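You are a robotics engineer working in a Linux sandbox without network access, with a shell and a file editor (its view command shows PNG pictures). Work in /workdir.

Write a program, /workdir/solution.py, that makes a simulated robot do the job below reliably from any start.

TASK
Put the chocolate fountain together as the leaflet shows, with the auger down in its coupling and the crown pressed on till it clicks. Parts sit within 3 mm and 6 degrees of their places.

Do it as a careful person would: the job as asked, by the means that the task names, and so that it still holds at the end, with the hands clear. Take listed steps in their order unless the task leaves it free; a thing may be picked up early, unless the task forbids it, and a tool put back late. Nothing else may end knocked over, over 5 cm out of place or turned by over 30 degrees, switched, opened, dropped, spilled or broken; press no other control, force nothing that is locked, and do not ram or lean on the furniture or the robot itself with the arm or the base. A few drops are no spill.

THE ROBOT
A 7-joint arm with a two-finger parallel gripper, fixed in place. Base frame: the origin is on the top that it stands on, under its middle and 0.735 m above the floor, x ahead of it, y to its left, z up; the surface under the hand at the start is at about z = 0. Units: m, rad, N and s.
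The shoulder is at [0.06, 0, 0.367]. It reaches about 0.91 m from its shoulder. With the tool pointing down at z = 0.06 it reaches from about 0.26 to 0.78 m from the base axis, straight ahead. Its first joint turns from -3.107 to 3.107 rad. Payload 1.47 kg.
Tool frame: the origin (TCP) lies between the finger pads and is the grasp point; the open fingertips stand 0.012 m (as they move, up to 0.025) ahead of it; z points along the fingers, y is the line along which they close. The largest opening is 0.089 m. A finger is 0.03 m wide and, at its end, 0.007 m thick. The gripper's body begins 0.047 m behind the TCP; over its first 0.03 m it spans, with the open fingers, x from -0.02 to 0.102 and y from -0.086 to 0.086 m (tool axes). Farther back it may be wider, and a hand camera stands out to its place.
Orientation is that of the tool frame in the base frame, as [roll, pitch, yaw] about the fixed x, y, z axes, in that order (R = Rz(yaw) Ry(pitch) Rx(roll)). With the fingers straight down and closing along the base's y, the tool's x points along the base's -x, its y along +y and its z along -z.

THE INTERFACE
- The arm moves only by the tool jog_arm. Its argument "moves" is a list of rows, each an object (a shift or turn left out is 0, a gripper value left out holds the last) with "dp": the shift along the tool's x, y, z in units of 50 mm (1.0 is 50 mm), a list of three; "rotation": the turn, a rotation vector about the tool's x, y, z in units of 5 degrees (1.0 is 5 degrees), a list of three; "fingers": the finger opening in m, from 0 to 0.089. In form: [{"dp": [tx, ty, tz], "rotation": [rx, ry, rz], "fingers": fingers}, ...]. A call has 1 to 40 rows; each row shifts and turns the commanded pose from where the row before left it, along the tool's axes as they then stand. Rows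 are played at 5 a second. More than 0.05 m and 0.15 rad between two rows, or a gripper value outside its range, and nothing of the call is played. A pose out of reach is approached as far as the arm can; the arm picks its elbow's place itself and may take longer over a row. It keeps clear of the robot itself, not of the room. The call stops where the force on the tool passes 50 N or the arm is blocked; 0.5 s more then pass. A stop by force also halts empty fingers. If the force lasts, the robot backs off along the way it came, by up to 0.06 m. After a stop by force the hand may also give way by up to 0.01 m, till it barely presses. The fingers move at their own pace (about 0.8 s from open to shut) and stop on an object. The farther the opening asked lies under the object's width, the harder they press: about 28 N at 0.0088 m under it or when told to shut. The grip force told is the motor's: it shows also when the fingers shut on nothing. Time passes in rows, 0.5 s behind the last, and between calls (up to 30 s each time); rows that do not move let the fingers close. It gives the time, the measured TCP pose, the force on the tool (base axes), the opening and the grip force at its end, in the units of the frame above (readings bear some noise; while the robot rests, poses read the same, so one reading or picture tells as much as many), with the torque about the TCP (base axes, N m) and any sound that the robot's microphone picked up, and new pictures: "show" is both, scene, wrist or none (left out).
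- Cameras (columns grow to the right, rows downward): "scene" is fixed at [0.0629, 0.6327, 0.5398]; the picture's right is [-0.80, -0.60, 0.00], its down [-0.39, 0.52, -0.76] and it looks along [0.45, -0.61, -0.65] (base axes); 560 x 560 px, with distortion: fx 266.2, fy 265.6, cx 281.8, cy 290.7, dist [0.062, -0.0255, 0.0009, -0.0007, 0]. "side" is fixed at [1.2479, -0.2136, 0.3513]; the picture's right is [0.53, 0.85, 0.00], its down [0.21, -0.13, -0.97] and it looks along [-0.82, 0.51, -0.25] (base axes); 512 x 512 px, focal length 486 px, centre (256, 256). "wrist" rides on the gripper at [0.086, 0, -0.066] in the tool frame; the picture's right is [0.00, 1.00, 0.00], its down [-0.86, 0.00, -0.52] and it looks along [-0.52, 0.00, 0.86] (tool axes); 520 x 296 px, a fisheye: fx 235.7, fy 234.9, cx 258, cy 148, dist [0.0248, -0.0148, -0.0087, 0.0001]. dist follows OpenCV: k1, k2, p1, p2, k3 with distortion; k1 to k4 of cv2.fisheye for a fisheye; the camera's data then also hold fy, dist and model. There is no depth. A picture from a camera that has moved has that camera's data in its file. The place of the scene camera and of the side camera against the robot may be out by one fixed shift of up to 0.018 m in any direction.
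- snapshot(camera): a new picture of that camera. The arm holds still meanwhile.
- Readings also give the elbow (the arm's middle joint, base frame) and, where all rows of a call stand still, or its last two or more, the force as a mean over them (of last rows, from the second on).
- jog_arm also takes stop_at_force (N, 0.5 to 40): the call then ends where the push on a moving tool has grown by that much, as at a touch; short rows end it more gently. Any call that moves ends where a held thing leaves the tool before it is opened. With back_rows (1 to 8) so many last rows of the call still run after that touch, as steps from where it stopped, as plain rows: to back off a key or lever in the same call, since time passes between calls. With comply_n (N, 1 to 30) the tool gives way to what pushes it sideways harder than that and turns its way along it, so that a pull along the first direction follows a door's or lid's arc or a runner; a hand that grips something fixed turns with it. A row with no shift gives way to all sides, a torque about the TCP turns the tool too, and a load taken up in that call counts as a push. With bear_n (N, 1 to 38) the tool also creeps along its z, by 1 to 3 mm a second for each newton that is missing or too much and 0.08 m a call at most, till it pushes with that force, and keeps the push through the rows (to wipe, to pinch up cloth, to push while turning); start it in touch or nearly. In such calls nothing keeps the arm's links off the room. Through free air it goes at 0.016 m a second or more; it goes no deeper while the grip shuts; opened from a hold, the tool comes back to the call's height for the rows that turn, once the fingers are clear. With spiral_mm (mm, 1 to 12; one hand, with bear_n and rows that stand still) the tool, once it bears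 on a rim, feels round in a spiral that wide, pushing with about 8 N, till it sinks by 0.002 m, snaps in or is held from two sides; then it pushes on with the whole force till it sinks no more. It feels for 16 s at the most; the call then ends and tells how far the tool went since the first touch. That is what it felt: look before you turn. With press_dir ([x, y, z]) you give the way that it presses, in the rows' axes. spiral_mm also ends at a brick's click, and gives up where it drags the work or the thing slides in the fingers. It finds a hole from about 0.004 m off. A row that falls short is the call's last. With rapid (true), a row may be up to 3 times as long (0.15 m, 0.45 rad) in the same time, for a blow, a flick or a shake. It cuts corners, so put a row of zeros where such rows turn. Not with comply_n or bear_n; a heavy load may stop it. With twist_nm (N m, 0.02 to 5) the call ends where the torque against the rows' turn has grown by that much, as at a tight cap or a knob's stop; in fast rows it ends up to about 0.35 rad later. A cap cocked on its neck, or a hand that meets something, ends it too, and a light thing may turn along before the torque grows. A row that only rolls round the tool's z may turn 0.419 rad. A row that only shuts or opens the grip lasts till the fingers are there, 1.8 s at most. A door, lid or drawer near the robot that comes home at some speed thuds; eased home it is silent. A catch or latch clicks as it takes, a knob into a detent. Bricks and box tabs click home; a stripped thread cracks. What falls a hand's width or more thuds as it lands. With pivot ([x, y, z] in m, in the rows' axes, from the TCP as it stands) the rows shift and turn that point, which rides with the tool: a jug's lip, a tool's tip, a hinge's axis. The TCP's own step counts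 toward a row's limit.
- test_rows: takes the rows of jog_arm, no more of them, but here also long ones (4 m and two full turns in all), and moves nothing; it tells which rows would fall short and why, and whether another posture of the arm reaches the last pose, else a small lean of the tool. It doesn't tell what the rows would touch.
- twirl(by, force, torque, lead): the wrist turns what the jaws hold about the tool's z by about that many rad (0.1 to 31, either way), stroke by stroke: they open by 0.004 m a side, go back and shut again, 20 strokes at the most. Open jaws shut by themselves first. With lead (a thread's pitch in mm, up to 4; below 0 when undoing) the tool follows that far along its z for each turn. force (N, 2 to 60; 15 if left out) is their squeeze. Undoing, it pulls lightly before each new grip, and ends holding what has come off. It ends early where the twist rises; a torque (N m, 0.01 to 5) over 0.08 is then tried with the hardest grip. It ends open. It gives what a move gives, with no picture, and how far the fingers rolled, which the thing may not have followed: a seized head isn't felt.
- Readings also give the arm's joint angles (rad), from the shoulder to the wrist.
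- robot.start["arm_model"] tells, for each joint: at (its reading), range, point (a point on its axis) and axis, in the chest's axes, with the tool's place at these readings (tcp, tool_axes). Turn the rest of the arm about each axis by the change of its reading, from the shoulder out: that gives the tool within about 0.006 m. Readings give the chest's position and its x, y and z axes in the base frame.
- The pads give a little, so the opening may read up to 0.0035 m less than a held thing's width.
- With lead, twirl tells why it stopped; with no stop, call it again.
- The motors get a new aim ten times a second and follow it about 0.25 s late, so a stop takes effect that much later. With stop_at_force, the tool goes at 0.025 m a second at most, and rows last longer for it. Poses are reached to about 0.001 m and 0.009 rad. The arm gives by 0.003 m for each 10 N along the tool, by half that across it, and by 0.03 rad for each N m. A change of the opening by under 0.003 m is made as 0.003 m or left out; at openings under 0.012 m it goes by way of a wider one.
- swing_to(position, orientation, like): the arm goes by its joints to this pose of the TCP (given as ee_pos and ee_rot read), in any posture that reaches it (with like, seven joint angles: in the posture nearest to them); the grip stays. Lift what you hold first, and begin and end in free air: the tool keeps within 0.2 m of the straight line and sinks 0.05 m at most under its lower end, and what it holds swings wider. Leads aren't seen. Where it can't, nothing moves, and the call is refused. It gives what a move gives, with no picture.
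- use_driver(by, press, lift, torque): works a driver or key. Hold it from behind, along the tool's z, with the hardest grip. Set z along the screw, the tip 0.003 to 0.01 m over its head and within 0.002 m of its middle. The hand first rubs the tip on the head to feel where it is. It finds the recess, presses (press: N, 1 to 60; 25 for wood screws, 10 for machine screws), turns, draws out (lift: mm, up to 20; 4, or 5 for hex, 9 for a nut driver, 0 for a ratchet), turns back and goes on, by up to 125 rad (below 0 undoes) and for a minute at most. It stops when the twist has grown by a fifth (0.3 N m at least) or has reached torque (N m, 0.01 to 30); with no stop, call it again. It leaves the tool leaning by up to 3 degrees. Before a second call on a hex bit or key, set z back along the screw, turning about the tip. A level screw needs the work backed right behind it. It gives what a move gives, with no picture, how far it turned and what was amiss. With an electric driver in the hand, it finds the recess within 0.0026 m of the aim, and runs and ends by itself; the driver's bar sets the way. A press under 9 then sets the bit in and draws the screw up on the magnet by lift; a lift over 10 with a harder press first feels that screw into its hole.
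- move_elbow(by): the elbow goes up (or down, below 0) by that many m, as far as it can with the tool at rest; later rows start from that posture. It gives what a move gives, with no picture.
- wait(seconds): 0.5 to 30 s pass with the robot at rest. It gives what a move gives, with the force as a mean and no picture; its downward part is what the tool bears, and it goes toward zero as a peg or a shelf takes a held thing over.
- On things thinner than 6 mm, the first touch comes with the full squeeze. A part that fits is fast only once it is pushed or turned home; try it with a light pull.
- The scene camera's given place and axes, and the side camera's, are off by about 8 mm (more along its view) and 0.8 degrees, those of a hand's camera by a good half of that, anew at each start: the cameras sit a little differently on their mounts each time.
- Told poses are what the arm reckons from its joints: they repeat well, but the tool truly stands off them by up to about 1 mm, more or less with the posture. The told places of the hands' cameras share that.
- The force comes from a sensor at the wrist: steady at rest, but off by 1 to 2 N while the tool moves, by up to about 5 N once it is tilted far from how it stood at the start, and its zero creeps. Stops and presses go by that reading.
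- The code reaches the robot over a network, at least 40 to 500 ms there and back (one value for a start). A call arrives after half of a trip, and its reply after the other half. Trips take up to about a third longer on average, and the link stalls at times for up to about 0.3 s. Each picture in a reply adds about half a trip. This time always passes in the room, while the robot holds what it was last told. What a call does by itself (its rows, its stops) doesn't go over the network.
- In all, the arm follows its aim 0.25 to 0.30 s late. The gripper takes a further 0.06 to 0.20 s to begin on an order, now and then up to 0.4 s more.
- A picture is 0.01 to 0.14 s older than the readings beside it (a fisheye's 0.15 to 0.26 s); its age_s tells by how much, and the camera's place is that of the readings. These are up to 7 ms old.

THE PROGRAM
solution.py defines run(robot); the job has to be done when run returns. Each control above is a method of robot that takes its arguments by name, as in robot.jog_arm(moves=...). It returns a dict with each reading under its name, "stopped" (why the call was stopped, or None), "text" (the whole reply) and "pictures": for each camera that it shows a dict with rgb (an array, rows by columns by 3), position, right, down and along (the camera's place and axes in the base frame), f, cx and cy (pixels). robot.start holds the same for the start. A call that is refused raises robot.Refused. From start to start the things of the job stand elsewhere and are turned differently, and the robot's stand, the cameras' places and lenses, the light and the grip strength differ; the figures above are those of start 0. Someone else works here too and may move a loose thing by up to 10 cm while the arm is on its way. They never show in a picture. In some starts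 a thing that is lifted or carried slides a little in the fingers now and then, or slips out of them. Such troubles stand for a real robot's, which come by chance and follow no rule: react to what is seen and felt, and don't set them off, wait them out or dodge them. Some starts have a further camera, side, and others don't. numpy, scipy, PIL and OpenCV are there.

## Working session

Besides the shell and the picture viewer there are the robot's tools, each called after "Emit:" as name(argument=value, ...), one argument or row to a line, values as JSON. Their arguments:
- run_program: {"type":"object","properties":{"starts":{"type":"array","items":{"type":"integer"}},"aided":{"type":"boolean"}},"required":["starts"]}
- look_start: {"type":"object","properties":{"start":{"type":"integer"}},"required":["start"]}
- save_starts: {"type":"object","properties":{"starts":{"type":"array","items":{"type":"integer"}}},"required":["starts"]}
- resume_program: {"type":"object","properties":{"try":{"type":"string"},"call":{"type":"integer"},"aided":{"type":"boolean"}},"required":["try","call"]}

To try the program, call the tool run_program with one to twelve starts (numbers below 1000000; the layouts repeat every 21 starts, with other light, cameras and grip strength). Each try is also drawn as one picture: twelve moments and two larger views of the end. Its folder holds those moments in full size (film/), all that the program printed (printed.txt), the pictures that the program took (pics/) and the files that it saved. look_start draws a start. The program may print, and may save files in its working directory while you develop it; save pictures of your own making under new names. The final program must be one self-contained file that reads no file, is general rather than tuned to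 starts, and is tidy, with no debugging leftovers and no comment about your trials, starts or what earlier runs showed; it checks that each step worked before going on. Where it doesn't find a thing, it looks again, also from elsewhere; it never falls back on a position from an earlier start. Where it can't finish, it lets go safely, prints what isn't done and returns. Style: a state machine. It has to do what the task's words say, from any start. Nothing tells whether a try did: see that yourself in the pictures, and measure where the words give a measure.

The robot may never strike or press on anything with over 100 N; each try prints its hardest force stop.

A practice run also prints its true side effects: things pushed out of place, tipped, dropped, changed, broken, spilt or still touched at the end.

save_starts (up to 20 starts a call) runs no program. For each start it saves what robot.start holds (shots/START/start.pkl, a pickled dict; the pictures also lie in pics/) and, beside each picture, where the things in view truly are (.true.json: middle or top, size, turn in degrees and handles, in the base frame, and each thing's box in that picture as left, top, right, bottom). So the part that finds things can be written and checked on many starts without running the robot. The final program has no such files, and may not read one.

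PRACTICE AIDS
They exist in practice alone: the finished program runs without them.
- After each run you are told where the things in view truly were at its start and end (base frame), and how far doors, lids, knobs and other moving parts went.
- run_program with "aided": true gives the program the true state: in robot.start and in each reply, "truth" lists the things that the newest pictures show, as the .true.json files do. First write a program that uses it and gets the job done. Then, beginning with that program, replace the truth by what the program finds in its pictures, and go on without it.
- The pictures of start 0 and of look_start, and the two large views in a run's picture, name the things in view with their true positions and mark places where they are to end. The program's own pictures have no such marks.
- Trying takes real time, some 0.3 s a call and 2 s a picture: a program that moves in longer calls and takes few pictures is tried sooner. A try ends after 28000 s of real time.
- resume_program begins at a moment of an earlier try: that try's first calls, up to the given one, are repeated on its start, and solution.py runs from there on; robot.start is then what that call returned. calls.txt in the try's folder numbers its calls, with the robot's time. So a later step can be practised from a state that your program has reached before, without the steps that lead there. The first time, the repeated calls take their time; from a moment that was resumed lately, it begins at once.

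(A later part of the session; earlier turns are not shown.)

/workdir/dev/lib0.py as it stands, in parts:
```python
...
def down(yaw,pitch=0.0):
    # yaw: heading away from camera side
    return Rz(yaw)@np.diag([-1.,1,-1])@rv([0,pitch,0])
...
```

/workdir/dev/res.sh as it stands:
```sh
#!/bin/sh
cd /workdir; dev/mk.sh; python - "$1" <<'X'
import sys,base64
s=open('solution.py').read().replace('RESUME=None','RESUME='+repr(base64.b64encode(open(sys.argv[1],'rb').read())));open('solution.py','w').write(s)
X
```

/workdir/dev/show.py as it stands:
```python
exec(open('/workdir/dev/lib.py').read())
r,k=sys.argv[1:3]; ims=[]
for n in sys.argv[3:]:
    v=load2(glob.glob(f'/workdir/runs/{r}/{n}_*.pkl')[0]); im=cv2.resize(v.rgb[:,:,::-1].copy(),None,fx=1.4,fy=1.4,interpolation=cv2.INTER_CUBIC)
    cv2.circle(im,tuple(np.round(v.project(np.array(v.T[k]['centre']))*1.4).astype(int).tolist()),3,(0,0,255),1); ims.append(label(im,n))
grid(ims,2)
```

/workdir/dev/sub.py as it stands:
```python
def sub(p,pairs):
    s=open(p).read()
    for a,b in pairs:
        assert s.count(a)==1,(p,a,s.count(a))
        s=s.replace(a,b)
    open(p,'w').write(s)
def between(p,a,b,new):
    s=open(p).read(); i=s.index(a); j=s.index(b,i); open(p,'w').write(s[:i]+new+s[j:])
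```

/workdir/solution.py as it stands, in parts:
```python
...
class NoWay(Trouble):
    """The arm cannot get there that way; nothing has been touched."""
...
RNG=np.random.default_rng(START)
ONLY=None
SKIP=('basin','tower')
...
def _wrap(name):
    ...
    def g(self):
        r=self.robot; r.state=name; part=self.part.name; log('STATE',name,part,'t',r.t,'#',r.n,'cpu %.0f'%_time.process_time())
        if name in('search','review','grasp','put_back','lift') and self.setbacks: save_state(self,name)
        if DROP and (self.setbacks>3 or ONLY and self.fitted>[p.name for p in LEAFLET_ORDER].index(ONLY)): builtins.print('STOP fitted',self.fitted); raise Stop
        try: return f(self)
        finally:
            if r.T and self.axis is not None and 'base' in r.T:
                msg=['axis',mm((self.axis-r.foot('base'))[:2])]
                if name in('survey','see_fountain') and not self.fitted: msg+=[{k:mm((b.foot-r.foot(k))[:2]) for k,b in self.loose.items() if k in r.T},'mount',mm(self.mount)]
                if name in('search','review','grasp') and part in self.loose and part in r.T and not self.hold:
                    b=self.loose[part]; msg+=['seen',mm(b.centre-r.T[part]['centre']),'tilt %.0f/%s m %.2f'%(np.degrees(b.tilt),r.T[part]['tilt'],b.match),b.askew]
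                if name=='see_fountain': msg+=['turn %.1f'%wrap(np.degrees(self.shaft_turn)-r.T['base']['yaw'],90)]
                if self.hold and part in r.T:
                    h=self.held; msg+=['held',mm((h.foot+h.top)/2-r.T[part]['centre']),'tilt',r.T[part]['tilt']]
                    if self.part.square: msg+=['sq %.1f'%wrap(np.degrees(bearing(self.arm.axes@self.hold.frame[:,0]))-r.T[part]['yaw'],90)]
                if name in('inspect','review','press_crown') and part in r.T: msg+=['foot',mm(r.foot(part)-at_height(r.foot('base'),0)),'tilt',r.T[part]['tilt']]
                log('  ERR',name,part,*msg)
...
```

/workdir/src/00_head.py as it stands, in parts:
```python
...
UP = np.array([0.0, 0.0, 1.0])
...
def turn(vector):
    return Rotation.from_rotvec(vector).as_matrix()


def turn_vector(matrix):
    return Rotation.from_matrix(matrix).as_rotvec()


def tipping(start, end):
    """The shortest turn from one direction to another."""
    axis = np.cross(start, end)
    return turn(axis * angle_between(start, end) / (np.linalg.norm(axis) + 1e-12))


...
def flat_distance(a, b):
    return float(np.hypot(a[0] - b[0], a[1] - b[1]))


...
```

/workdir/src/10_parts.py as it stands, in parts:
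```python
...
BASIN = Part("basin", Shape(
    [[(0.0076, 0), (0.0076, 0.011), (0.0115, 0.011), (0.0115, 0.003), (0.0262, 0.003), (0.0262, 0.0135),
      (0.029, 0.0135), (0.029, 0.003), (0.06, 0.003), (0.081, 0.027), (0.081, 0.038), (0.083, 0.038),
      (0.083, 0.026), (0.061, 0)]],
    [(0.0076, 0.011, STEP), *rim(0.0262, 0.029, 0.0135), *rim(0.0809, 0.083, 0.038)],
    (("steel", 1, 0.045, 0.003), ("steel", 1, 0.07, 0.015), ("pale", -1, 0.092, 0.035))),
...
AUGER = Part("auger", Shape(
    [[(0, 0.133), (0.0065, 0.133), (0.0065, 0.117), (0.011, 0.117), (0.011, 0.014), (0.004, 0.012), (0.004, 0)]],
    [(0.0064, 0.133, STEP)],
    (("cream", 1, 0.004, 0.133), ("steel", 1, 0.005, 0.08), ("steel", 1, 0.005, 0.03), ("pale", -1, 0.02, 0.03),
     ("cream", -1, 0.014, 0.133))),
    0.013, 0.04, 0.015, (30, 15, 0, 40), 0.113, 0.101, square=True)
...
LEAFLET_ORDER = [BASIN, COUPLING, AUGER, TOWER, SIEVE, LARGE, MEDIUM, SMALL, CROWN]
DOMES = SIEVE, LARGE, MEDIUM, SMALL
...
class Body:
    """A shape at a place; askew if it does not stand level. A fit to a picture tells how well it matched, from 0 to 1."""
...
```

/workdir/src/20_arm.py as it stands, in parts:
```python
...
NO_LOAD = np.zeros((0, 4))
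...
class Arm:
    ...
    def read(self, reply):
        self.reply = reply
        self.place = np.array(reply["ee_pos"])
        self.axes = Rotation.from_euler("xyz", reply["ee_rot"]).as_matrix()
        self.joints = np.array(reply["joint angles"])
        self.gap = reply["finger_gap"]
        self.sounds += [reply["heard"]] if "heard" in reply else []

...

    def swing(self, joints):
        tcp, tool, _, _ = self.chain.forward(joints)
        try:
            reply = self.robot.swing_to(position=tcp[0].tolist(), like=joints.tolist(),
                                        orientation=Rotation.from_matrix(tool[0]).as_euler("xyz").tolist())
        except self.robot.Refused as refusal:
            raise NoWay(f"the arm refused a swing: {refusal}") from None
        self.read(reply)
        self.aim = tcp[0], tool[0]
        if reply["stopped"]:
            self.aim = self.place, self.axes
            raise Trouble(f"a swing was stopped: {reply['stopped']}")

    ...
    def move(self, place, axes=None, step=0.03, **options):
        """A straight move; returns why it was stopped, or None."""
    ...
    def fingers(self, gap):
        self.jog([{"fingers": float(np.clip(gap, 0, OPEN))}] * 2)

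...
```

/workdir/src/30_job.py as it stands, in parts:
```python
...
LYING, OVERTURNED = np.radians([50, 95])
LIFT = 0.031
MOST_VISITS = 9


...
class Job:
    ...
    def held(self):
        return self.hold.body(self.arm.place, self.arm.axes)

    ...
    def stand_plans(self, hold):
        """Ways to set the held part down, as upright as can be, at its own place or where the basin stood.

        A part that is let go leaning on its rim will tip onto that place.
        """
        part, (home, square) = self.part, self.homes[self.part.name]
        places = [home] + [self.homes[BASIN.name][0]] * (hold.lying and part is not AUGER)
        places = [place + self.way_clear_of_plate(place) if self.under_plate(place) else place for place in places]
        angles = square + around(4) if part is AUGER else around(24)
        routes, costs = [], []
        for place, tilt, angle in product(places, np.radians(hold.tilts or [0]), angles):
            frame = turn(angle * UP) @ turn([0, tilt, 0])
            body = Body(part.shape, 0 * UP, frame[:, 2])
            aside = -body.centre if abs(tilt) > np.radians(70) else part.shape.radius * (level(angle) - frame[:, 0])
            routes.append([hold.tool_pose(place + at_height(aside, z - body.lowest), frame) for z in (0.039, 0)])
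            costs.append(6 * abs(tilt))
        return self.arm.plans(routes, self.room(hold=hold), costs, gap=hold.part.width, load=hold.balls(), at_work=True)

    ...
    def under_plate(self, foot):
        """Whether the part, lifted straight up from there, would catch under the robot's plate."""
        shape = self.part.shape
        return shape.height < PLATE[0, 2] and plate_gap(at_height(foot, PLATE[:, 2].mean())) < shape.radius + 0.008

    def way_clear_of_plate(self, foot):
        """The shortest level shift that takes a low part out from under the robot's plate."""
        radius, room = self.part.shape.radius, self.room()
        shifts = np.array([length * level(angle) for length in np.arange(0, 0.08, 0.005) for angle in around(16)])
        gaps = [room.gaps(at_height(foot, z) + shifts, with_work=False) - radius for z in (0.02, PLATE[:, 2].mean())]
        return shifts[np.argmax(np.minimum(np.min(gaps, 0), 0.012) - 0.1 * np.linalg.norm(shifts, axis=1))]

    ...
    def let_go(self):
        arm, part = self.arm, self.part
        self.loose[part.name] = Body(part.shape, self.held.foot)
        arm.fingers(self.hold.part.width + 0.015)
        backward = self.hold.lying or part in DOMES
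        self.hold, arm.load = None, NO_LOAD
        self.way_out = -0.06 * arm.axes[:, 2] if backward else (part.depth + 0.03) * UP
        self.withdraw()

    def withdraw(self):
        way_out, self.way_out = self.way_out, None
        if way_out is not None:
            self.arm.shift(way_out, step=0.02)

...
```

Emit:
run_program(
  starts=[62,63,64,66],
  aided=true,
)

```text
start 62: the program ran to its end; ended at 1670 s after 857 calls; force stops 0; side effects: none; picture: runs/027_start62/film.png
truly, at the start (base frame, m): chocolate fountain base middle [0.46, 0.26, 0.05], turned 0.0 degrees; fountain basin middle [0.138, 0.307, 0.023], turned 0.0 degrees; drive coupling middle [0.252, 0.224, 0.017], turned 117.0 degrees; auger middle [0.29, 0.282, 0.071], turned 0.0 degrees; fountain tower middle [0.29, 0.362, 0.084], turned 0.0 degrees; lump sieve middle [0.736, 0.219, 0.017], turned 0.0 degrees; large tier middle [0.655, 0.337, 0.019], turned 0.0 degrees; medium tier middle [0.805, 0.347, 0.019], turned 0.0 degrees; small tier middle [0.63, 0.212, 0.019], turned 0.0 degrees; fountain crown middle [0.838, 0.217, 0.019], turned 0.0 degrees; chocolate fountain leaflet middle [0.411, 0.531, 0.133], turned -1.0 degrees; basin tray middle [0.19, 0.287, 0.008], turned 0.0 degrees
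truly, at the end (base frame, m): chocolate fountain base middle [0.46, 0.26, 0.05], turned 0.0 degrees; fountain basin middle [0.46, 0.26, 0.094], turned -65.0 degrees; drive coupling middle [0.46, 0.26, 0.1], turned 90.0 degrees; auger middle [0.46, 0.26, 0.168], turned 0.0 degrees; fountain tower middle [0.461, 0.26, 0.159], turned -55.0 degrees; lump sieve middle [0.461, 0.26, 0.092], turned 75.0 degrees; large tier middle [0.461, 0.261, 0.128], turned 13.0 degrees; medium tier middle [0.461, 0.26, 0.163], turned 5.0 degrees; small tier middle [0.461, 0.26, 0.199], turned 63.0 degrees; fountain crown middle [0.255, 0.483, 0.027], turned 138.0 degrees
truly, parts that move: kitchen tap lever turns from 0 (shut) to 40 (open) degrees: -0 at the start, -0 to -0 on the way, -0 at the end; kitchen tap spout turns from 0 (shut) to 60 (open) degrees: 0 at the start, 0 to 0 on the way, 0 at the end
carry, large tier: a swing was stopped: DROPPED
carry, medium tier: a swing was stopped: DROPPED
lift, small tier: a move was stopped: stopped in row 3: the held thing left the tool; the commanded pose is now the measured one
carry, small tier: a swing was stopped: DROPPED
carry, crown: a swing was stopped: DROPPED
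search, crown: it is not to be seen
search, crown: it is not to be seen
search, crown: it is not to be seen
STOP fitted 8

start 63: the program ran to its end; ended at 1140 s after 617 calls; force stops 0; side effects: none; picture: runs/027_start63/film.png
truly, at the start (base frame, m): chocolate fountain base middle [0.46, 0.26, 0.05], turned 0.0 degrees; fountain basin middle [0.138, 0.307, 0.023], turned 0.0 degrees; drive coupling middle [0.296, 0.179, 0.017], turned -6.0 degrees; auger middle [0.29, 0.282, 0.071], turned 0.0 degrees; fountain tower middle [0.29, 0.362, 0.084], turned 0.0 degrees; lump sieve middle [0.736, 0.219, 0.017], turned 0.0 degrees; large tier middle [0.655, 0.337, 0.019], turned 0.0 degrees; medium tier middle [0.805, 0.347, 0.019], turned 0.0 degrees; small tier middle [0.63, 0.212, 0.019], turned 0.0 degrees; fountain crown middle [0.838, 0.217, 0.019], turned 0.0 degrees; chocolate fountain leaflet middle [0.46, 0.542, 0.133], turned -4.0 degrees; basin tray middle [0.19, 0.287, 0.008], turned 0.0 degrees; kitchen tap lever middle [0.428, 0.775, 0.247], turned to -0.0 degrees (shut 0.0, open 40.0)
truly, at the end (base frame, m): chocolate fountain base middle [0.492, 0.316, 0.05], turned -13.0 degrees; fountain basin middle [0.493, 0.316, 0.094], turned -90.0 degrees; drive coupling middle [0.493, 0.316, 0.1], turned -103.0 degrees; auger middle [0.493, 0.317, 0.168], turned -14.0 degrees; fountain tower middle [0.492, 0.315, 0.159], turned -26.0 degrees; lump sieve middle [0.493, 0.315, 0.092], turned 55.0 degrees; large tier middle [0.493, 0.315, 0.127], turned 64.0 degrees; medium tier middle [0.492, 0.316, 0.164], turned 136.0 degrees; small tier middle [0.492, 0.315, 0.2], turned -1.0 degrees; fountain crown middle [0.838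, 0.214, 0.029], turned 80.0 degrees; tier tray middle [0.73, 0.287, 0.006], turned 0.0 degrees
truly, parts that move: kitchen tap lever turns from 0 (shut) to 40 (open) degrees: -0 at the start, -0 to -0 on the way, -0 at the end; kitchen tap spout turns from 0 (shut) to 60 (open) degrees: 0 at the start, 0 to 0 on the way, 0 at the end
lift, tower: a move was stopped: stopped in row 3: the held thing left the tool; the commanded pose is now the measured one
carry, large tier: a swing was stopped: DROPPED
carry, medium tier: a swing was stopped: DROPPED
carry, small tier: a swing was stopped: DROPPED
carry, crown: a swing was stopped: DROPPED
grasp, crown: the arm has no posture for it
grasp, crown: the arm has no posture for it
grasp, crown: the arm has no posture for it
STOP fitted 8

start 64: the program ran to its end; ended at 579 s after 405 calls; force stops 0; side effects: none; picture: runs/027_start64/film.png
truly, at the start (base frame, m): chocolate fountain base middle [0.26, -0.41, 0.05], turned -90.0 degrees; fountain basin middle [0.301, -0.069, 0.023], turned -90.0 degrees; drive coupling middle [0.175, -0.16, 0.017], turned -90.0 degrees; auger middle [0.276, -0.221, 0.071], turned -90.0 degrees; fountain tower middle [0.356, -0.221, 0.084], turned -90.0 degrees; lump sieve middle [0.217, -0.686, 0.017], turned -90.0 degrees; large tier middle [0.334, -0.604, 0.019], turned -90.0 degrees; medium tier middle [0.345, -0.754, 0.019], turned -90.0 degrees; small tier middle [0.209, -0.58, 0.019], turned -90.0 degrees; fountain crown middle [0.216, -0.788, 0.019], turned -90.0 degrees; basin tray middle [0.281, -0.121, 0.008], turned -90.0 degrees; kitchen tap lever middle [0.775, -0.377, 0.247], turned to -0.0 degrees (shut 0.0, open 40.0); chocolate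 fountain leaflet middle [0.536, -0.452, 0.133], turned -89.0 degrees
truly, at the end (base frame, m): chocolate fountain base middle [0.262, -0.41, 0.05], turned -91.0 degrees; fountain basin middle [0.262, -0.409, 0.094], turned -104.0 degrees; drive coupling middle [0.262, -0.41, 0.1], turned 178.0 degrees; auger middle [0.262, -0.41, 0.168], turned -94.0 degrees; fountain tower middle [0.262, -0.41, 0.159], turned -129.0 degrees; lump sieve middle [0.262, -0.409, 0.092], turned -34.0 degrees; large tier middle [0.262, -0.41, 0.127], turned -100.0 degrees; medium tier middle [0.262, -0.41, 0.164], turned 7.0 degrees; small tier middle [0.262, -0.41, 0.199], turned -70.0 degrees; fountain crown middle [0.262, -0.41, 0.244], turned -71.0 degrees; chocolate fountain leaflet middle [0.536, -0.452, 0.133], turned -89.0 degrees; tier tray middle [0.285, -0.679, 0.006], turned -90.0 degrees; basin tray middle [0.281, -0.121, 0.008], turned -90.0 degrees
truly, parts that move: kitchen tap lever turns from 0 (shut) to 40 (open) degrees: -0 at the start, -0 to -0 on the way, -0 at the end
carry, large tier: a swing was stopped: DROPPED
carry, medium tier: a swing was stopped: DROPPED
carry, crown: a swing was stopped: DROPPED
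The fountain is together and its crown has clicked.

start 66: the program ran to its end; ended at 1470 s after 829 calls; force stops 0; side effects: none; picture: runs/027_start66/film.png
truly, at the start (base frame, m): chocolate fountain base middle [0.438, -0.071, 0.05], turned -45.0 degrees; fountain basin middle [0.244, 0.19, 0.023], turned -45.0 degrees; drive coupling middle [0.245, 0.013, 0.017], turned 14.0 degrees; auger middle [0.334, 0.065, 0.071], turned -45.0 degrees; fountain tower middle [0.39, 0.122, 0.084], turned -45.0 degrees; lump sieve middle [0.605, -0.295, 0.017], turned -45.0 degrees; large tier middle [0.631, -0.154, 0.019], turned -45.0 degrees; medium tier middle [0.744, -0.253, 0.019], turned -45.0 degrees; small tier middle [0.525, -0.225, 0.019], turned -45.0 degrees; fountain crown middle [0.675, -0.368, 0.019], turned -45.0 degrees; chocolate fountain leaflet middle [0.647, 0.105, 0.133], turned -46.0 degrees; basin tray middle [0.267, 0.139, 0.008], turned -45.0 degrees; kitchen tap lever middle [0.779, 0.316, 0.247], turned to -0.0 degrees (shut 0.0, open 40.0)
truly, at the end (base frame, m): chocolate fountain base middle [0.438, -0.071, 0.05], turned -45.0 degrees; fountain basin middle [0.438, -0.071, 0.094], turned -135.0 degrees; drive coupling middle [0.438, -0.071, 0.1], turned -44.0 degrees; auger middle [0.438, -0.071, 0.168], turned -43.0 degrees; fountain tower middle [0.438, -0.071, 0.159], turned -68.0 degrees; lump sieve middle [0.438, -0.071, 0.092], turned 6.0 degrees; large tier middle [0.438, -0.071, 0.128], turned -122.0 degrees; medium tier middle [0.438, -0.071, 0.164], turned -18.0 degrees; small tier middle [0.438, -0.071, 0.2], turned 3.0 degrees; fountain crown middle [0.438, -0.071, 0.244], turned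 -128.0 degrees; chocolate fountain leaflet middle [0.649, 0.108, 0.133], turned -45.0 degrees; tier tray middle [0.648, -0.242, 0.006], turned -45.0 degrees; basin tray middle [0.267, 0.139, 0.008], turned -45.0 degrees
truly, parts that move: kitchen tap lever turns from 0 (shut) to 40 (open) degrees: -0 at the start, -0 to -0 on the way, -0 at the end; kitchen tap spout turns from 0 (shut) to 60 (open) degrees: 0 at the start, 0 to 0 on the way, 0 at the end
lift, large tier: a move was stopped: stopped in row 3: the held thing left the tool; the commanded pose is now the measured one
carry, large tier: a swing was stopped: DROPPED
carry, medium tier: a swing was stopped: DROPPED
carry, small tier: a swing was stopped: DROPPED
carry, crown: a swing was stopped: DROPPED
The fountain is together and its crown has clicked.
```

```bash
cd /workdir && for s in 62 63 64 66; do echo == $s; grep -E "^(EVENT (DROP|moved)|  REFUSED|  ERR (search|put_back))" runs/027_start$s/log.txt | awk '/EVENT DROP/{p=1} p' | sed -E 's/axis \[[^]]*\]//; s/tcp .*//' | cut -c1-130 | tail -24; done; python dev/show.py 027_start62 crown $(ls runs/027_start62/*search_crown.pkl | head -6 | xargs -n1 basename | cut -c1-3)
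```

```text
== 62
EVENT DROP large tier mid 0.47 from [601.1, 303.5, 216.1]  -> [0.603, 0.307, 0.025] 6
  ERR search large tier  seen [-0.1, -0.2, 0.4] tilt 6/6 m 0.74 True
EVENT DROP medium tier mid 0.43 from [596.2, 299.8, 286.8]  -> [0.614, 0.31, 0.024] 6
  ERR search medium tier  seen [0.2, 0.0, 1.5] tilt 5/6 m 0.71 True
  ERR search small tier  seen [0.1, -0.4, 0.0] tilt 0/0 m 0.00 False
EVENT DROP small tier late 1.00 from [453.8, 281.3, 259.7]  -> [0.428, 0.381, 0.015] 0
  ERR search small tier  seen [-1.0, 0.4, 0.0] tilt 0/0 m 0.00 False
EVENT DROP crown late 1.00 from [417.8, 251.4, 269.1]  -> [0.255, 0.483, 0.027] 71
  ERR search crown 
  ERR search crown 
  ERR search crown 
== 63
EVENT DROP large tier late 1.00 from [491.4, 326.3, 258.7]  -> [0.494, 0.321, 0.223] 60
EVENT DROP medium tier late 1.00 from [512.2, 318.6, 258.5]  -> [0.681, 0.375, 0.024] 6
  ERR search medium tier  seen [-0.3, -0.3, -0.3] tilt 6/6 m 0.74 True
EVENT DROP small tier late 1.00 from [485.3, 327.8, 258.0]  -> [0.425, 0.409, 0.015] 0
  ERR search small tier  seen [-0.1, -0.0, 0.0] tilt 0/0 m 0.00 False
EVENT DROP crown early 0.40 from [794.5, 282.3, 119.7]  -> [0.811, 0.326, 0.019] 180
  ERR search crown  seen [0.2, -0.0, 3.7] tilt 179/180 m 0.67 True
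  ERR put_back crown 
  ERR search crown  seen [-0.3, -0.5, 1.5] tilt 71/71 m 0.56 True
  ERR search crown  seen [-0.5, -0.2, 0.3] tilt 71/71 m 0.56 True
  ERR search crown  seen [-0.3, -0.1, 0.6] tilt 71/71 m 0.58 True
== 64
EVENT DROP large tier late 1.00 from [264.5, -405.4, 258.0]  -> [0.262, -0.409, 0.127] 1
EVENT DROP medium tier mid 0.32 from [329.1, -559.1, 281.2]  -> [0.353, -0.602, 0.019] 0
  ERR search medium tier  seen [-0.9, -1.0, 0.0] tilt 0/0 m 0.00 False
EVENT DROP crown early 0.65 from [240.9, -717.3, 172.5]  -> [0.239, -0.715, 0.019] 0
  ERR search crown  seen [-1.2, -0.3, -0.5] tilt 0/0 m 0.00 False
== 66
EVENT moved large tier 404 737.9 [0.224, 0.243, 0.05] [0.281, 0.243, 0.019] 82.0 39.0 180 
  ERR search large tier  seen [0.7, 0.1, 0.7] tilt 179/180 m 0.55 True
EVENT moved large tier 428 806.8 [0.281, 0.243, 0.019] [0.282, 0.243, 0.027] 39.0 39.0 171 
  REFUSED swing_to [1.375, 0.586, 0.017, 2.201, -0.714, 1.122, -1.859] -> [ 1.5083  0.535   0.      2.1326 -0.6237  1.8867  1.2955
  REFUSED swing_to [1.365, 0.447, 0.04, 2.234, -0.682, 1.215, -1.923] -> [ 0.5961  0.9086  1.      2.0537 -0.8633  2.3272  1.7353]
  REFUSED swing_to [1.365, 0.447, 0.04, 2.234, -0.682, 1.215, -1.923] -> [ 1.6329  0.5869  0.      2.2735 -0.7333  1.705   1.3788]
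EVENT moved large tier 441 830.4 [0.634, -0.135, 0.062] [0.625, -0.171, 0.062] -15.0 -14.0 52 
  ERR put_back large tier 
EVENT moved large tier 442 832.3 [0.625, -0.171, 0.062] [0.619, -0.191, 0.048] -14.0 -15.0 30 
EVENT moved large tier 443 833.6 [0.619, -0.191, 0.048] [0.609, -0.222, 0.067] -15.0 -15.0 72 
EVENT moved large tier 444 835.5 [0.609, -0.222, 0.067] [0.609, -0.129, 0.019] -15.0 18.0 180 
  ERR search large tier  seen [0.0, -0.8, 0.5] tilt 177/180 m 0.56 True
EVENT moved large tier 470 902.4 [0.609, -0.129, 0.019] [0.609, -0.128, 0.028] 18.0 18.0 170 
EVENT moved large tier 482 919.2 [0.254, 0.176, 0.062] [0.224, 0.224, 0.063] 11.0 11.0 54 
  ERR put_back large tier 
EVENT moved large tier 483 920.9 [0.224, 0.224, 0.063] [0.215, 0.244, 0.049] 11.0 2.0 32 
EVENT moved large tier 484 923.3 [0.215, 0.244, 0.049] [0.236, 0.309, 0.023] 2.0 -40.0 8 
  ERR search large tier  seen [-0.0, -0.3, 0.7] tilt 8/8 m 0.79 True
EVENT DROP medium tier mid 0.78 from [481.0, -83.2, 313.6]  -> [0.61, -0.131, 0.023] 5
  ERR search medium tier  seen [-0.8, -0.4, 0.4] tilt 5/5 m 0.72 True
EVENT DROP small tier mid 0.45 from [517.7, -155.4, 198.0]  -> [0.636, -0.259, 0.019] 0
  ERR search small tier  seen [-0.5, 0.7, 0.0] tilt 0/0 m 0.00 False
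EVENT DROP crown early 0.77 from [502.0, -181.0, 263.1]  -> [0.735, -0.197, 0.019] 0
  ERR search crown  seen [0.1, -0.0, -0.5] tilt 0/0 m 0.00 False
```

View /tmp/a.png

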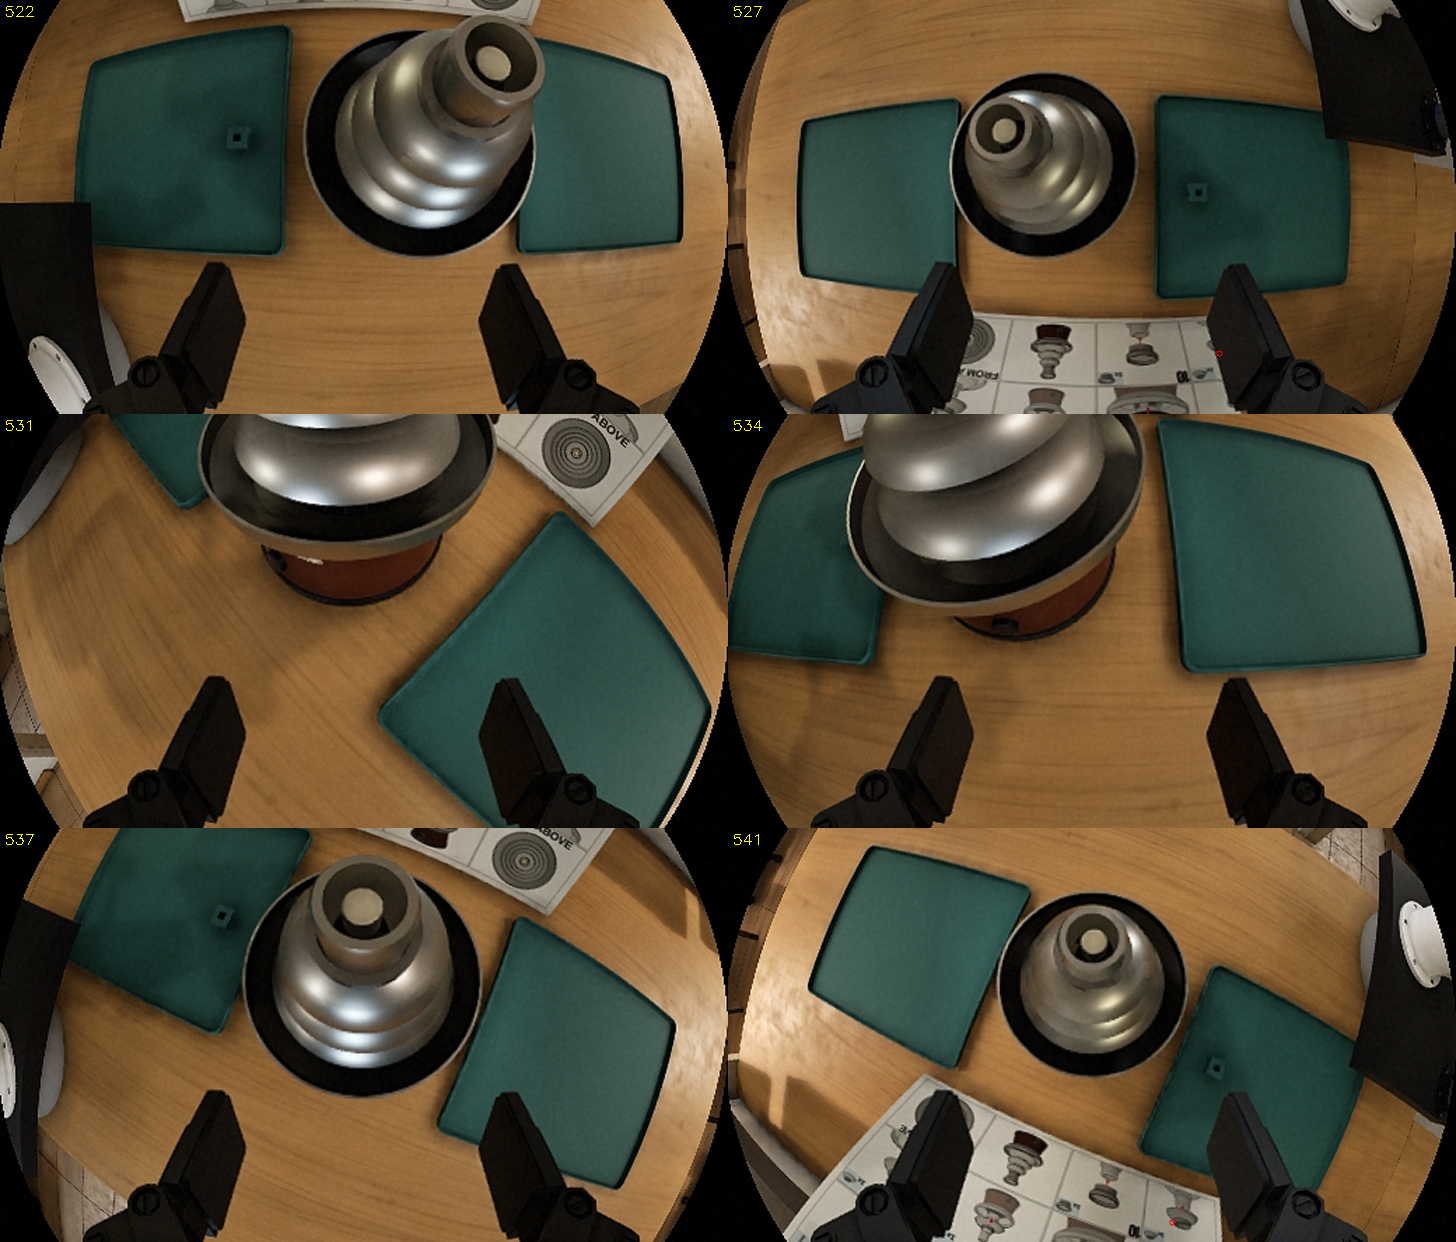

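```bash
cd /workdir && awk '/^STATE put_back large/{p=1} /^STATE search/{p=0} p' runs/027_start66/log.txt | grep -v REFUSED | sed -E 's/\(\[.*dq [0-9.]*.\)//' | cut -c1-170 | grep -vE "swing" ; ls runs/027_start66/*put_back*.st; grep -n "REFUSED" runs/027_start66/log.txt | head -3 | cut -c150-500
```

```text
STATE put_back large tier t 527.6 # 313 cpu 133
  #319 jog_a  t536.4 p[0.2248, 0.2222, 0.1326] F[0.8, 0.0, -1.6] g0.006  
  #320 jog_a {'stop_at_force': 4} t538.9 p[0.2242, 0.2223, 0.1043] F[0.9, 0.2, -0.9] g0.006 stopped in row 9: the force on the tool changed by as much a 
EVENT inhand large tier 321 540.1 [-1.1, -2.4, -4.1] tilt 52 [0.252, 0.175, 0.062] gap 0.018 None
  #321 jog_a  t540.1 p[0.2242, 0.2222, 0.1042] F[0.8, -0.2, -1.3] g0.018  
EVENT moved large tier 322 541.5 [0.252, 0.175, 0.062] [0.223, 0.224, 0.063] 54.0 53.0 55 tcp [0.1939, 0.273, 0.1098]
  #322 jog_a  t541.5 p[0.1939, 0.273, 0.1098] F[0.8, -0.2, -1.4] g0.018  
  ERR put_back large tier axis [-0.9, -0.1]
STATE put_back large tier t 620.2 # 351 cpu 168
  #358 jog_a  t635.0 p[0.6193, -0.1891, 0.1307] F[0.0, -1.7, -0.7] g0.004  
EVENT inhand large tier 359 637.4 [-2.8, 1.4, -0.7] tilt 52 [0.637, -0.133, 0.069] gap 0.004 stopped in row 8: the force on the tool changed by as much as was asked; the 
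  #359 jog_a {'stop_at_force': 4} t637.4 p[0.619, -0.1892, 0.1068] F[0.1, -1.6, -0.7] g0.004 stopped in row 8: the force on the tool changed by as much a 
EVENT inhand large tier 360 638.6 [1.2, -8.7, -7.0] tilt 57 [0.634, -0.14, 0.062] gap 0.018 None
  #360 jog_a  t638.6 p[0.6191, -0.1891, 0.1079] F[-0.1, -1.6, -0.1] g0.018  
EVENT moved large tier 361 640.2 [0.634, -0.14, 0.062] [0.62, -0.175, 0.062] 12.0 17.0 57 tcp [0.6071, -0.2333, 0.1117]
  #361 jog_a  t640.2 p[0.6071, -0.2333, 0.1117] F[0.4, -1.7, -0.2] g0.018  {'out of reach, approached as far as the arm can': 'row 4 (row 4: the arm is stretched; short b
  ERR put_back large tier axis [-0.9, -0.1]
STATE put_back large tier t 717.0 # 392 cpu 204
EVENT inhand large tier 397 728.0 [1.0, -2.0, -2.1] tilt 58 [0.255, 0.174, 0.088] gap 0.006 None
  #399 jog_a  t728.9 p[0.2256, 0.2223, 0.1313] F[0.6, -0.1, -2.2] g0.006  
  #400 jog_a {'stop_at_force': 4} t731.2 p[0.2254, 0.2222, 0.1066] F[0.4, 0.1, -2.1] g0.006 stopped in row 8: the force on the tool changed by as much a 
EVENT inhand large tier 401 732.4 [0.9, -0.7, -3.1] tilt 54 [0.254, 0.177, 0.063] gap 0.018 None
  #401 jog_a  t732.4 p[0.2253, 0.2222, 0.1066] F[0.5, 0.1, -1.6] g0.018  
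EVENT moved large tier 402 733.9 [0.254, 0.177, 0.063] [0.236, 0.227, 0.062] 70.0 75.0 57 tcp [0.1954, 0.2735, 0.1117]
  #402 jog_a  t733.9 p[0.1954, 0.2735, 0.1117] F[0.4, -0.2, -1.7] g0.018  
  ERR put_back large tier axis [-0.9, -0.1]
STATE put_back large tier t 809.3 # 431 cpu 236
  #438 jog_a  t824.4 p[0.6211, -0.1883, 0.1314] F[0.0, -1.6, -1.0] g0.006  
  #439 jog_a {'stop_at_force': 4} t827.0 p[0.6214, -0.1886, 0.1034] F[0.2, -1.4, -0.4] g0.006 stopped in row 10: the force on the tool changed by as much  
EVENT inhand large tier 440 828.4 [0.6, -1.9, -4.5] tilt 51 [0.634, -0.135, 0.062] gap 0.018 None
  #440 jog_a  t828.4 p[0.621, -0.1886, 0.1038] F[-0.2, -1.6, -0.6] g0.018  
EVENT moved large tier 441 830.4 [0.634, -0.135, 0.062] [0.625, -0.171, 0.062] -15.0 -14.0 52 tcp [0.6109, -0.2267, 0.1067]
  #441 jog_a  t830.4 p[0.6109, -0.2267, 0.1067] F[-0.1, -1.8, -0.4] g0.018  {'out of reach, approached as far as the arm can': 'row 3 (row 3: the arm is stretched; short 
  ERR put_back large tier axis [-0.9, -0.1]
STATE put_back large tier t 904.9 # 473 cpu 269
  #479 jog_a  t913.9 p[0.2262, 0.2213, 0.132] F[0.8, -0.4, -2.3] g0.006  
  #480 jog_a {'stop_at_force': 4} t916.3 p[0.2253, 0.2218, 0.1037] F[0.7, -0.1, -1.8] g0.006 stopped in row 9: the force on the tool changed by as much a 
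EVENT inhand large tier 481 917.8 [0.1, -1.3, -4.1] tilt 51 [0.254, 0.176, 0.062] gap 0.018 None
  #481 jog_a  t917.8 p[0.2253, 0.2217, 0.1036] F[0.7, -0.4, -1.8] g0.018  
EVENT moved large tier 482 919.2 [0.254, 0.176, 0.062] [0.224, 0.224, 0.063] 11.0 11.0 54 tcp [0.1951, 0.2729, 0.1096]
  #482 jog_a  t919.2 p[0.1951, 0.2729, 0.1096] F[0.8, -0.5, -1.6] g0.018  
  ERR put_back large tier axis [-0.9, -0.1]
runs/027_start66/state_313_put_back.st
runs/027_start66/state_351_put_back.st
runs/027_start66/state_392_put_back.st
runs/027_start66/state_431_put_back.st
runs/027_start66/state_473_put_back.st
2 0.2313] it found no way there; nothing moved
 0.2313] it found no way there; nothing moved
 0.1813] it found no way there; nothing moved
```

```bash
cd /workdir && python - <<'E'
exec(open('dev/sub.py').read())
sub('src/30_job.py',[('''        """Ways to set the held part down, as upright as can be, at its own place or where the basin stood.

        A part that is let go leaning on its rim will tip onto that place.
        """
        part, (home, square) = self.part, self.homes[self.part.name]
        places = [home] + [self.homes[BASIN.name][0]] * (hold.lying and part is not AUGER)
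        places = [place + self.way_clear_of_plate(place) if self.under_plate(place) else place for place in places]
''','''        """Ways to set the held part down, as upright as can be, at its own place or where a wide part stood.

        A part that is let go leaning on its rim will tip onto that place.
        """
        def awkward(place):
            return abs(flat_distance(place, self.arm.chain.shoulder) - HANDY_REACH)

        part, (home, square) = self.part, self.homes[self.part.name]
        vacant = [self.homes[other.name][0] for other in LEAFLET_ORDER[:self.fitted] if other in (BASIN, *DOMES)]
        places = sorted([home] + vacant * (hold.lying and part is not AUGER), key=awkward)[:3]
        places = [place + self.way_clear_of_plate(place) if self.under_plate(place) else place for place in places]
'''),("costs.append(6 * abs(tilt))","costs.append(6 * abs(tilt) + 8 * awkward(place) * hold.lying)"),
("LIFT = 0.031\n","LIFT = 0.031\nHANDY_REACH = 0.5\n"),
('''        arm, part = self.arm, self.part
        self.loose[part.name] = Body(part.shape, self.held.foot)
        arm.fingers(self.hold.part.width + 0.015)
        backward = self.hold.lying or part in DOMES
        self.hold, arm.load = None, NO_LOAD
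        self.way_out = -0.06 * arm.axes[:, 2] if backward else (part.depth + 0.03) * UP
        self.withdraw()
''','''        """Opens the fingers and draws them away. A skirt rests on the lower finger till that slopes down."""
        arm, part, hold = self.arm, self.part, self.hold
        self.loose[part.name] = Body(part.shape, self.held.foot)
        self.hold, arm.load = None, NO_LOAD
        if hold.lying and part in DOMES:
            arm.fingers(0.05)
            slope = turn(0.55 * turn_vector(tipping(arm.axes[:, 2], -UP)))
            arm.move(arm.aim[0] - 0.05 * arm.axes[:, 2] - 0.02 * UP, slope @ arm.axes)
        else:
            arm.fingers(hold.part.width + 0.015)
        self.way_out = -0.06 * arm.axes[:, 2] if hold.lying or part in DOMES else (part.depth + 0.03) * UP
        self.withdraw()
''')])
E
dev/res.sh runs/027_start66/state_313_put_back.st; sed -n '310,316p' runs/027_start66/calls.txt | cut -c1-120
```

```text
1860 solution.py
310 525.0 s jog_arm
311 526.1 s wait
312 526.2 s snapshot
313 527.6 s jog_arm
314 529.9 s swing_to
315 532.0 s swing_to
316 534.0 s swing_to
```

Emit:
resume_program(
  try="027_start66",
  call=313,
  aided=true,
)

```text
start 66: the program ran to its end; ended at 575 s after 78 calls; force stops 0; side effects: none; picture: runs/028_start66/film.png
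truly, at the start (base frame, m): chocolate fountain base middle [0.438, -0.071, 0.05], turned -45.0 degrees; fountain basin middle [0.244, 0.19, 0.023], turned -45.0 degrees; drive coupling middle [0.245, 0.013, 0.017], turned 14.0 degrees; auger middle [0.334, 0.065, 0.071], turned -45.0 degrees; fountain tower middle [0.39, 0.122, 0.084], turned -45.0 degrees; lump sieve middle [0.605, -0.295, 0.017], turned -45.0 degrees; large tier middle [0.631, -0.154, 0.019], turned -45.0 degrees; medium tier middle [0.744, -0.253, 0.019], turned -45.0 degrees; small tier middle [0.525, -0.225, 0.019], turned -45.0 degrees; fountain crown middle [0.675, -0.368, 0.019], turned -45.0 degrees; chocolate fountain leaflet middle [0.647, 0.105, 0.133], turned -46.0 degrees; basin tray middle [0.267, 0.139, 0.008], turned -45.0 degrees; kitchen tap lever middle [0.779, 0.316, 0.247], turned to -0.0 degrees (shut 0.0, open 40.0)
truly, at the end (base frame, m): chocolate fountain base middle [0.438, -0.071, 0.05], turned -45.0 degrees; fountain basin middle [0.438, -0.071, 0.094], turned -135.0 degrees; drive coupling middle [0.438, -0.071, 0.1], turned -44.0 degrees; auger middle [0.438, -0.071, 0.168], turned -43.0 degrees; fountain tower middle [0.437, -0.071, 0.159], turned -68.0 degrees; lump sieve middle [0.437, -0.07, 0.092], turned 5.0 degrees; large tier middle [0.639, -0.132, 0.019], turned -52.0 degrees; medium tier middle [0.744, -0.253, 0.019], turned -45.0 degrees; small tier middle [0.525, -0.225, 0.019], turned -45.0 degrees; fountain crown middle [0.675, -0.368, 0.019], turned -45.0 degrees; tier tray middle [0.648, -0.243, 0.006], turned -45.0 degrees; chocolate fountain leaflet middle [0.649, 0.108, 0.133], turned -45.0 degrees
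truly, parts that move: kitchen tap lever turns from 0 (shut) to 40 (open) degrees: -0 at the start, -0 to -0 on the way, -0 at the end; kitchen tap spout turns from 0 (shut) to 60 (open) degrees: 0 at the start, 0 to 0 on the way, 0 at the end
put_back, large tier: the arm has no posture for it
put_back, large tier: the arm has no posture for it
put_back, large tier: the arm has no posture for it
put_back, large tier: the arm has no posture for it
put_back, large tier: the arm has no posture for it
put_back, large tier: the arm has no posture for it
put_back, large tier: the arm has no posture for it
put_back, large tier: the arm has no posture for it
put_back, large tier: the arm has no posture for it
Not done: the large tier is not fitted, the medium tier is not fitted, the small tier is not fitted, the crown is not fitted
```

```bash
cd /workdir && head -40 runs/028_start66/log.txt | cut -c1-420; sed -n '/^STATE put_back large tier t 527/,/jog/p' runs/027_start66/log.txt | cut -c1-260
```

```text
STATE put_back large tier t 0 # 313 cpu 1
  REFUSED swing_to None -> [-0.7605  0.8597  0.      1.5678  1.3311  1.6666  2.2551] [ 0.6117 -0.1859  0.2317] it found no way there; nothing moved
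  REFUSED swing_to None -> [-0.7427  1.1115  0.      1.1131  1.1924  1.8977  2.396 ] [ 0.6208 -0.1894  0.2317] it found no way there; nothing moved
  #314 swing ([-0.66, 0.9, 0.04, 1.46, 0.86, 1.27, -0.75], 'dq 0.00') t531.3 p[0.6117, -0.2016, 0.1213] F[-0.6, -1.5, -0.7] g0.006  
  REFUSED swing_to [-0.663, 0.904, 0.035, 1.459, 0.864, 1.269, -0.752] -> [-0.9684  1.0275  0.      1.4166  1.3715  1.6289  2.2465] [ 0.5791 -0.3212  0.1817] it found no way there; nothing moved
  REFUSED swing_to [-0.663, 0.904, 0.035, 1.459, 0.864, 1.269, -0.752] -> [-0.9525  0.8403  0.      1.7701  1.604   1.4555  2.0955] [ 0.573  -0.3137  0.1817] it found no way there; nothing moved
  REFUSED swing_to [-0.663, 0.904, 0.035, 1.459, 0.864, 1.269, -0.752] -> [-0.7508  0.8011  0.      1.8454  1.5552  1.4853  2.0596] [ 0.6038 -0.1802  0.1817] it found no way there; nothing moved
  REFUSED swing_to [-0.663, 0.904, 0.035, 1.459, 0.864, 1.269, -0.752] -> [-1.47    1.0642  1.      1.6637  0.6812  1.1818  2.5808] [ 0.6117 -0.1859  0.2817] it found no way there; nothing moved
  REFUSED swing_to [-0.663, 0.904, 0.035, 1.459, 0.864, 1.269, -0.752] -> [-0.6904  1.0372  0.      1.2243  1.0907  1.7245  2.3491] [ 0.6251 -0.173   0.1975] it found no way there; nothing moved
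  REFUSED swing_to [-0.663, 0.904, 0.035, 1.459, 0.864, 1.269, -0.752] -> [-1.3791  1.1387  1.      1.5225  0.5146  1.4128  2.6508] [ 0.5928 -0.1509  0.2817] it found no way there; nothing moved
  ERR put_back large tier axis [-0.9, -0.1] held [-1.0, 1.2, -9.2] tilt 169
PRINT put_back, large tier: the arm has no posture for it
STATE put_back large tier t 531.3 # 314 cpu 4
  REFUSED swing_to [-0.663, 0.904, 0.035, 1.459, 0.864, 1.269, -0.752] -> [-0.7585  0.9771  0.      1.5092  1.3276  1.6514  2.1981] [ 0.6117 -0.1859  0.1817] it found no way there; nothing moved
  REFUSED swing_to [-0.663, 0.904, 0.035, 1.459, 0.864, 1.269, -0.752] -> [-0.7408  1.2324  0.      1.0326  1.1813  1.8812  2.3571] [ 0.6208 -0.1894  0.1817] it found no way there; nothing moved
  REFUSED swing_to [-0.663, 0.904, 0.035, 1.459, 0.864, 1.269, -0.752] -> [-0.9684  1.0275  0.      1.4166  1.3715  1.6289  2.2465] [ 0.5791 -0.3212  0.1817] it found no way there; nothing moved
  REFUSED swing_to [-0.663, 0.904, 0.035, 1.459, 0.864, 1.269, -0.752] -> [-0.9525  0.8403  0.      1.7701  1.604   1.4555  2.0955] [ 0.573  -0.3137  0.1817] it found no way there; nothing moved
  REFUSED swing_to [-0.663, 0.904, 0.035, 1.459, 0.864, 1.269, -0.752] -> [-0.7508  0.8011  0.      1.8454  1.5552  1.4853  2.0596] [ 0.6038 -0.1802  0.1817] it found no way there; nothing moved
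  REFUSED swing_to [-0.663, 0.904, 0.035, 1.459, 0.864, 1.269, -0.752] -> [-1.47    1.0642  1.      1.6637  0.6812  1.1818  2.5808] [ 0.6117 -0.1859  0.2817] it found no way there; nothing moved
  REFUSED swing_to [-0.663, 0.904, 0.035, 1.459, 0.864, 1.269, -0.752] -> [-0.6904  1.0372  0.      1.2243  1.0907  1.7245  2.3491] [ 0.6251 -0.173   0.1975] it found no way there; nothing moved
  REFUSED swing_to [-0.663, 0.904, 0.035, 1.459, 0.864, 1.269, -0.752] -> [-1.3791  1.1387  1.      1.5225  0.5146  1.4128  2.6508] [ 0.5928 -0.1509  0.2817] it found no way there; nothing moved
  ERR put_back large tier axis [-0.9, -0.1] held [-1.0, 1.2, -9.2] tilt 169
PRINT put_back, large tier: the arm has no posture for it
STATE put_back large tier t 531.3 # 314 cpu 7
  REFUSED swing_to [-0.663, 0.904, 0.035, 1.459, 0.864, 1.269, -0.752] -> [-0.7585  0.9771  0.      1.5092  1.3276  1.6514  2.1981] [ 0.6117 -0.1859  0.1817] it found no way there; nothing moved
  REFUSED swing_to [-0.663, 0.904, 0.035, 1.459, 0.864, 1.269, -0.752] -> [-0.7408  1.2324  0.      1.0326  1.1813  1.8812  2.3571] [ 0.6208 -0.1894  0.1817] it found no way there; nothing moved
  REFUSED swing_to [-0.663, 0.904, 0.035, 1.459, 0.864, 1.269, -0.752] -> [-0.9684  1.0275  0.      1.4166  1.3715  1.6289  2.2465] [ 0.5791 -0.3212  0.1817] it found no way there; nothing moved
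  REFUSED swing_to [-0.663, 0.904, 0.035, 1.459, 0.864, 1.269, -0.752] -> [-0.9525  0.8403  0.      1.7701  1.604   1.4555  2.0955] [ 0.573  -0.3137  0.1817] it found no way there; nothing moved
  REFUSED swing_to [-0.663, 0.904, 0.035, 1.459, 0.864, 1.269, -0.752] -> [-0.7508  0.8011  0.      1.8454  1.5552  1.4853  2.0596] [ 0.6038 -0.1802  0.1817] it found no way there; nothing moved
  REFUSED swing_to [-0.663, 0.904, 0.035, 1.459, 0.864, 1.269, -0.752] -> [-1.47    1.0642  1.      1.6637  0.6812  1.1818  2.5808] [ 0.6117 -0.1859  0.2817] it found no way there; nothing moved
  REFUSED swing_to [-0.663, 0.904, 0.035, 1.459, 0.864, 1.269, -0.752] -> [-0.6904  1.0372  0.      1.2243  1.0907  1.7245  2.3491] [ 0.6251 -0.173   0.1975] it found no way there; nothing moved
  REFUSED swing_to [-0.663, 0.904, 0.035, 1.459, 0.864, 1.269, -0.752] -> [-1.3791  1.1387  1.      1.5225  0.5146  1.4128  2.6508] [ 0.5928 -0.1509  0.2817] it found no way there; nothing moved
  ERR put_back large tier axis [-0.9, -0.1] held [-1.0, 1.2, -9.2] tilt 169
PRINT put_back, large tier: the arm has no posture for it
STATE put_back large tier t 531.3 # 314 cpu 10
  REFUSED swing_to [-0.663, 0.904, 0.035, 1.459, 0.864, 1.269, -0.752] -> [-0.7585  0.9771  0.      1.5092  1.3276  1.6514  2.1981] [ 0.6117 -0.1859  0.1817] it found no way there; nothing moved
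  REFUSED swing_to [-0.663, 0.904, 0.035, 1.459, 0.864, 1.269, -0.752] -> [-0.7408  1.2324  0.      1.0326  1.1813  1.8812  2.3571] [ 0.6208 -0.1894  0.1817] it found no way there; nothing moved
  REFUSED swing_to [-0.663, 0.904, 0.035, 1.459, 0.864, 1.269, -0.752] -> [-0.9684  1.0275  0.      1.4166  1.3715  1.6289  2.2465] [ 0.5791 -0.3212  0.1817] it found no way there; nothing moved
  REFUSED swing_to [-0.663, 0.904, 0.035, 1.459, 0.864, 1.269, -0.752] -> [-0.9525  0.8403  0.      1.7701  1.604   1.4555  2.0955] [ 0.573  -0.3137  0.1817] it found no way there; nothing moved
  REFUSED swing_to [-0.663, 0.904, 0.035, 1.459, 0.864, 1.269, -0.752] -> [-0.7508  0.8011  0.      1.8454  1.5552  1.4853  2.0596] [ 0.6038 -0.1802  0.1817] it found no way there; nothing moved
STATE put_back large tier t 527.6 # 313 cpu 133
  #314 swing ([-0.68, 0.65, 0.04, 1.46, 0.83, 1.46, -0.57], 'dq 0.01') t529.9 p[0.612, -0.2016, 0.2725] F[-0.5, -1.6, -0.8] g0.006  
  #315 swing ([0.42, 0.47, 0.03, 1.8, 0.08, 1.77, 0.3], 'dq 0.01') t532.0 p[0.364, 0.168, 0.2302] F[-0.5, 0.2, -1.8] g0.006  
  #316 swing ([1.49, 0.29, 0.04, 2.15, -0.66, 2.08, 1.16], 'dq 0.04') t534.0 p[0.2243, 0.2224, 0.3328] F[0.6, 0.0, -1.8] g0.006  
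  #317 swing ([1.49, 0.81, 0.01, 2.04, -0.62, 1.74, 1.4], 'dq 0.01') t535.5 p[0.2237, 0.2214, 0.1319] F[0.9, -0.3, -1.5] g0.006  
  #319 jog_a  t536.4 p[0.2248, 0.2222, 0.1326] F[0.8, 0.0, -1.6] g0.006  
```

```bash
cd /workdir && python - <<'E'
exec(open('dev/sub.py').read())
sub('src/20_arm.py',[('''    def swing(self, joints):
''','''    def swing(self, joints, halvings=2):
        """One swing; where the robot refuses it, its halves in turn."""
'''),('''            raise NoWay(f"the arm refused a swing: {refusal}") from None
''','''            if not halvings:
                raise NoWay(f"the arm refused a swing: {refusal}") from None
            self.swing((self.joints + joints) / 2, halvings - 1)
            self.swing(joints, halvings - 1)
            return
''')])
E
dev/res.sh runs/027_start66/state_313_put_back.st; sed -i "s/^ONLY=None/ONLY='large tier'/; s/        if DROP and (self.setbacks>3/        if (self.setbacks>3/" solution.py
```

```text
1865 solution.py
```

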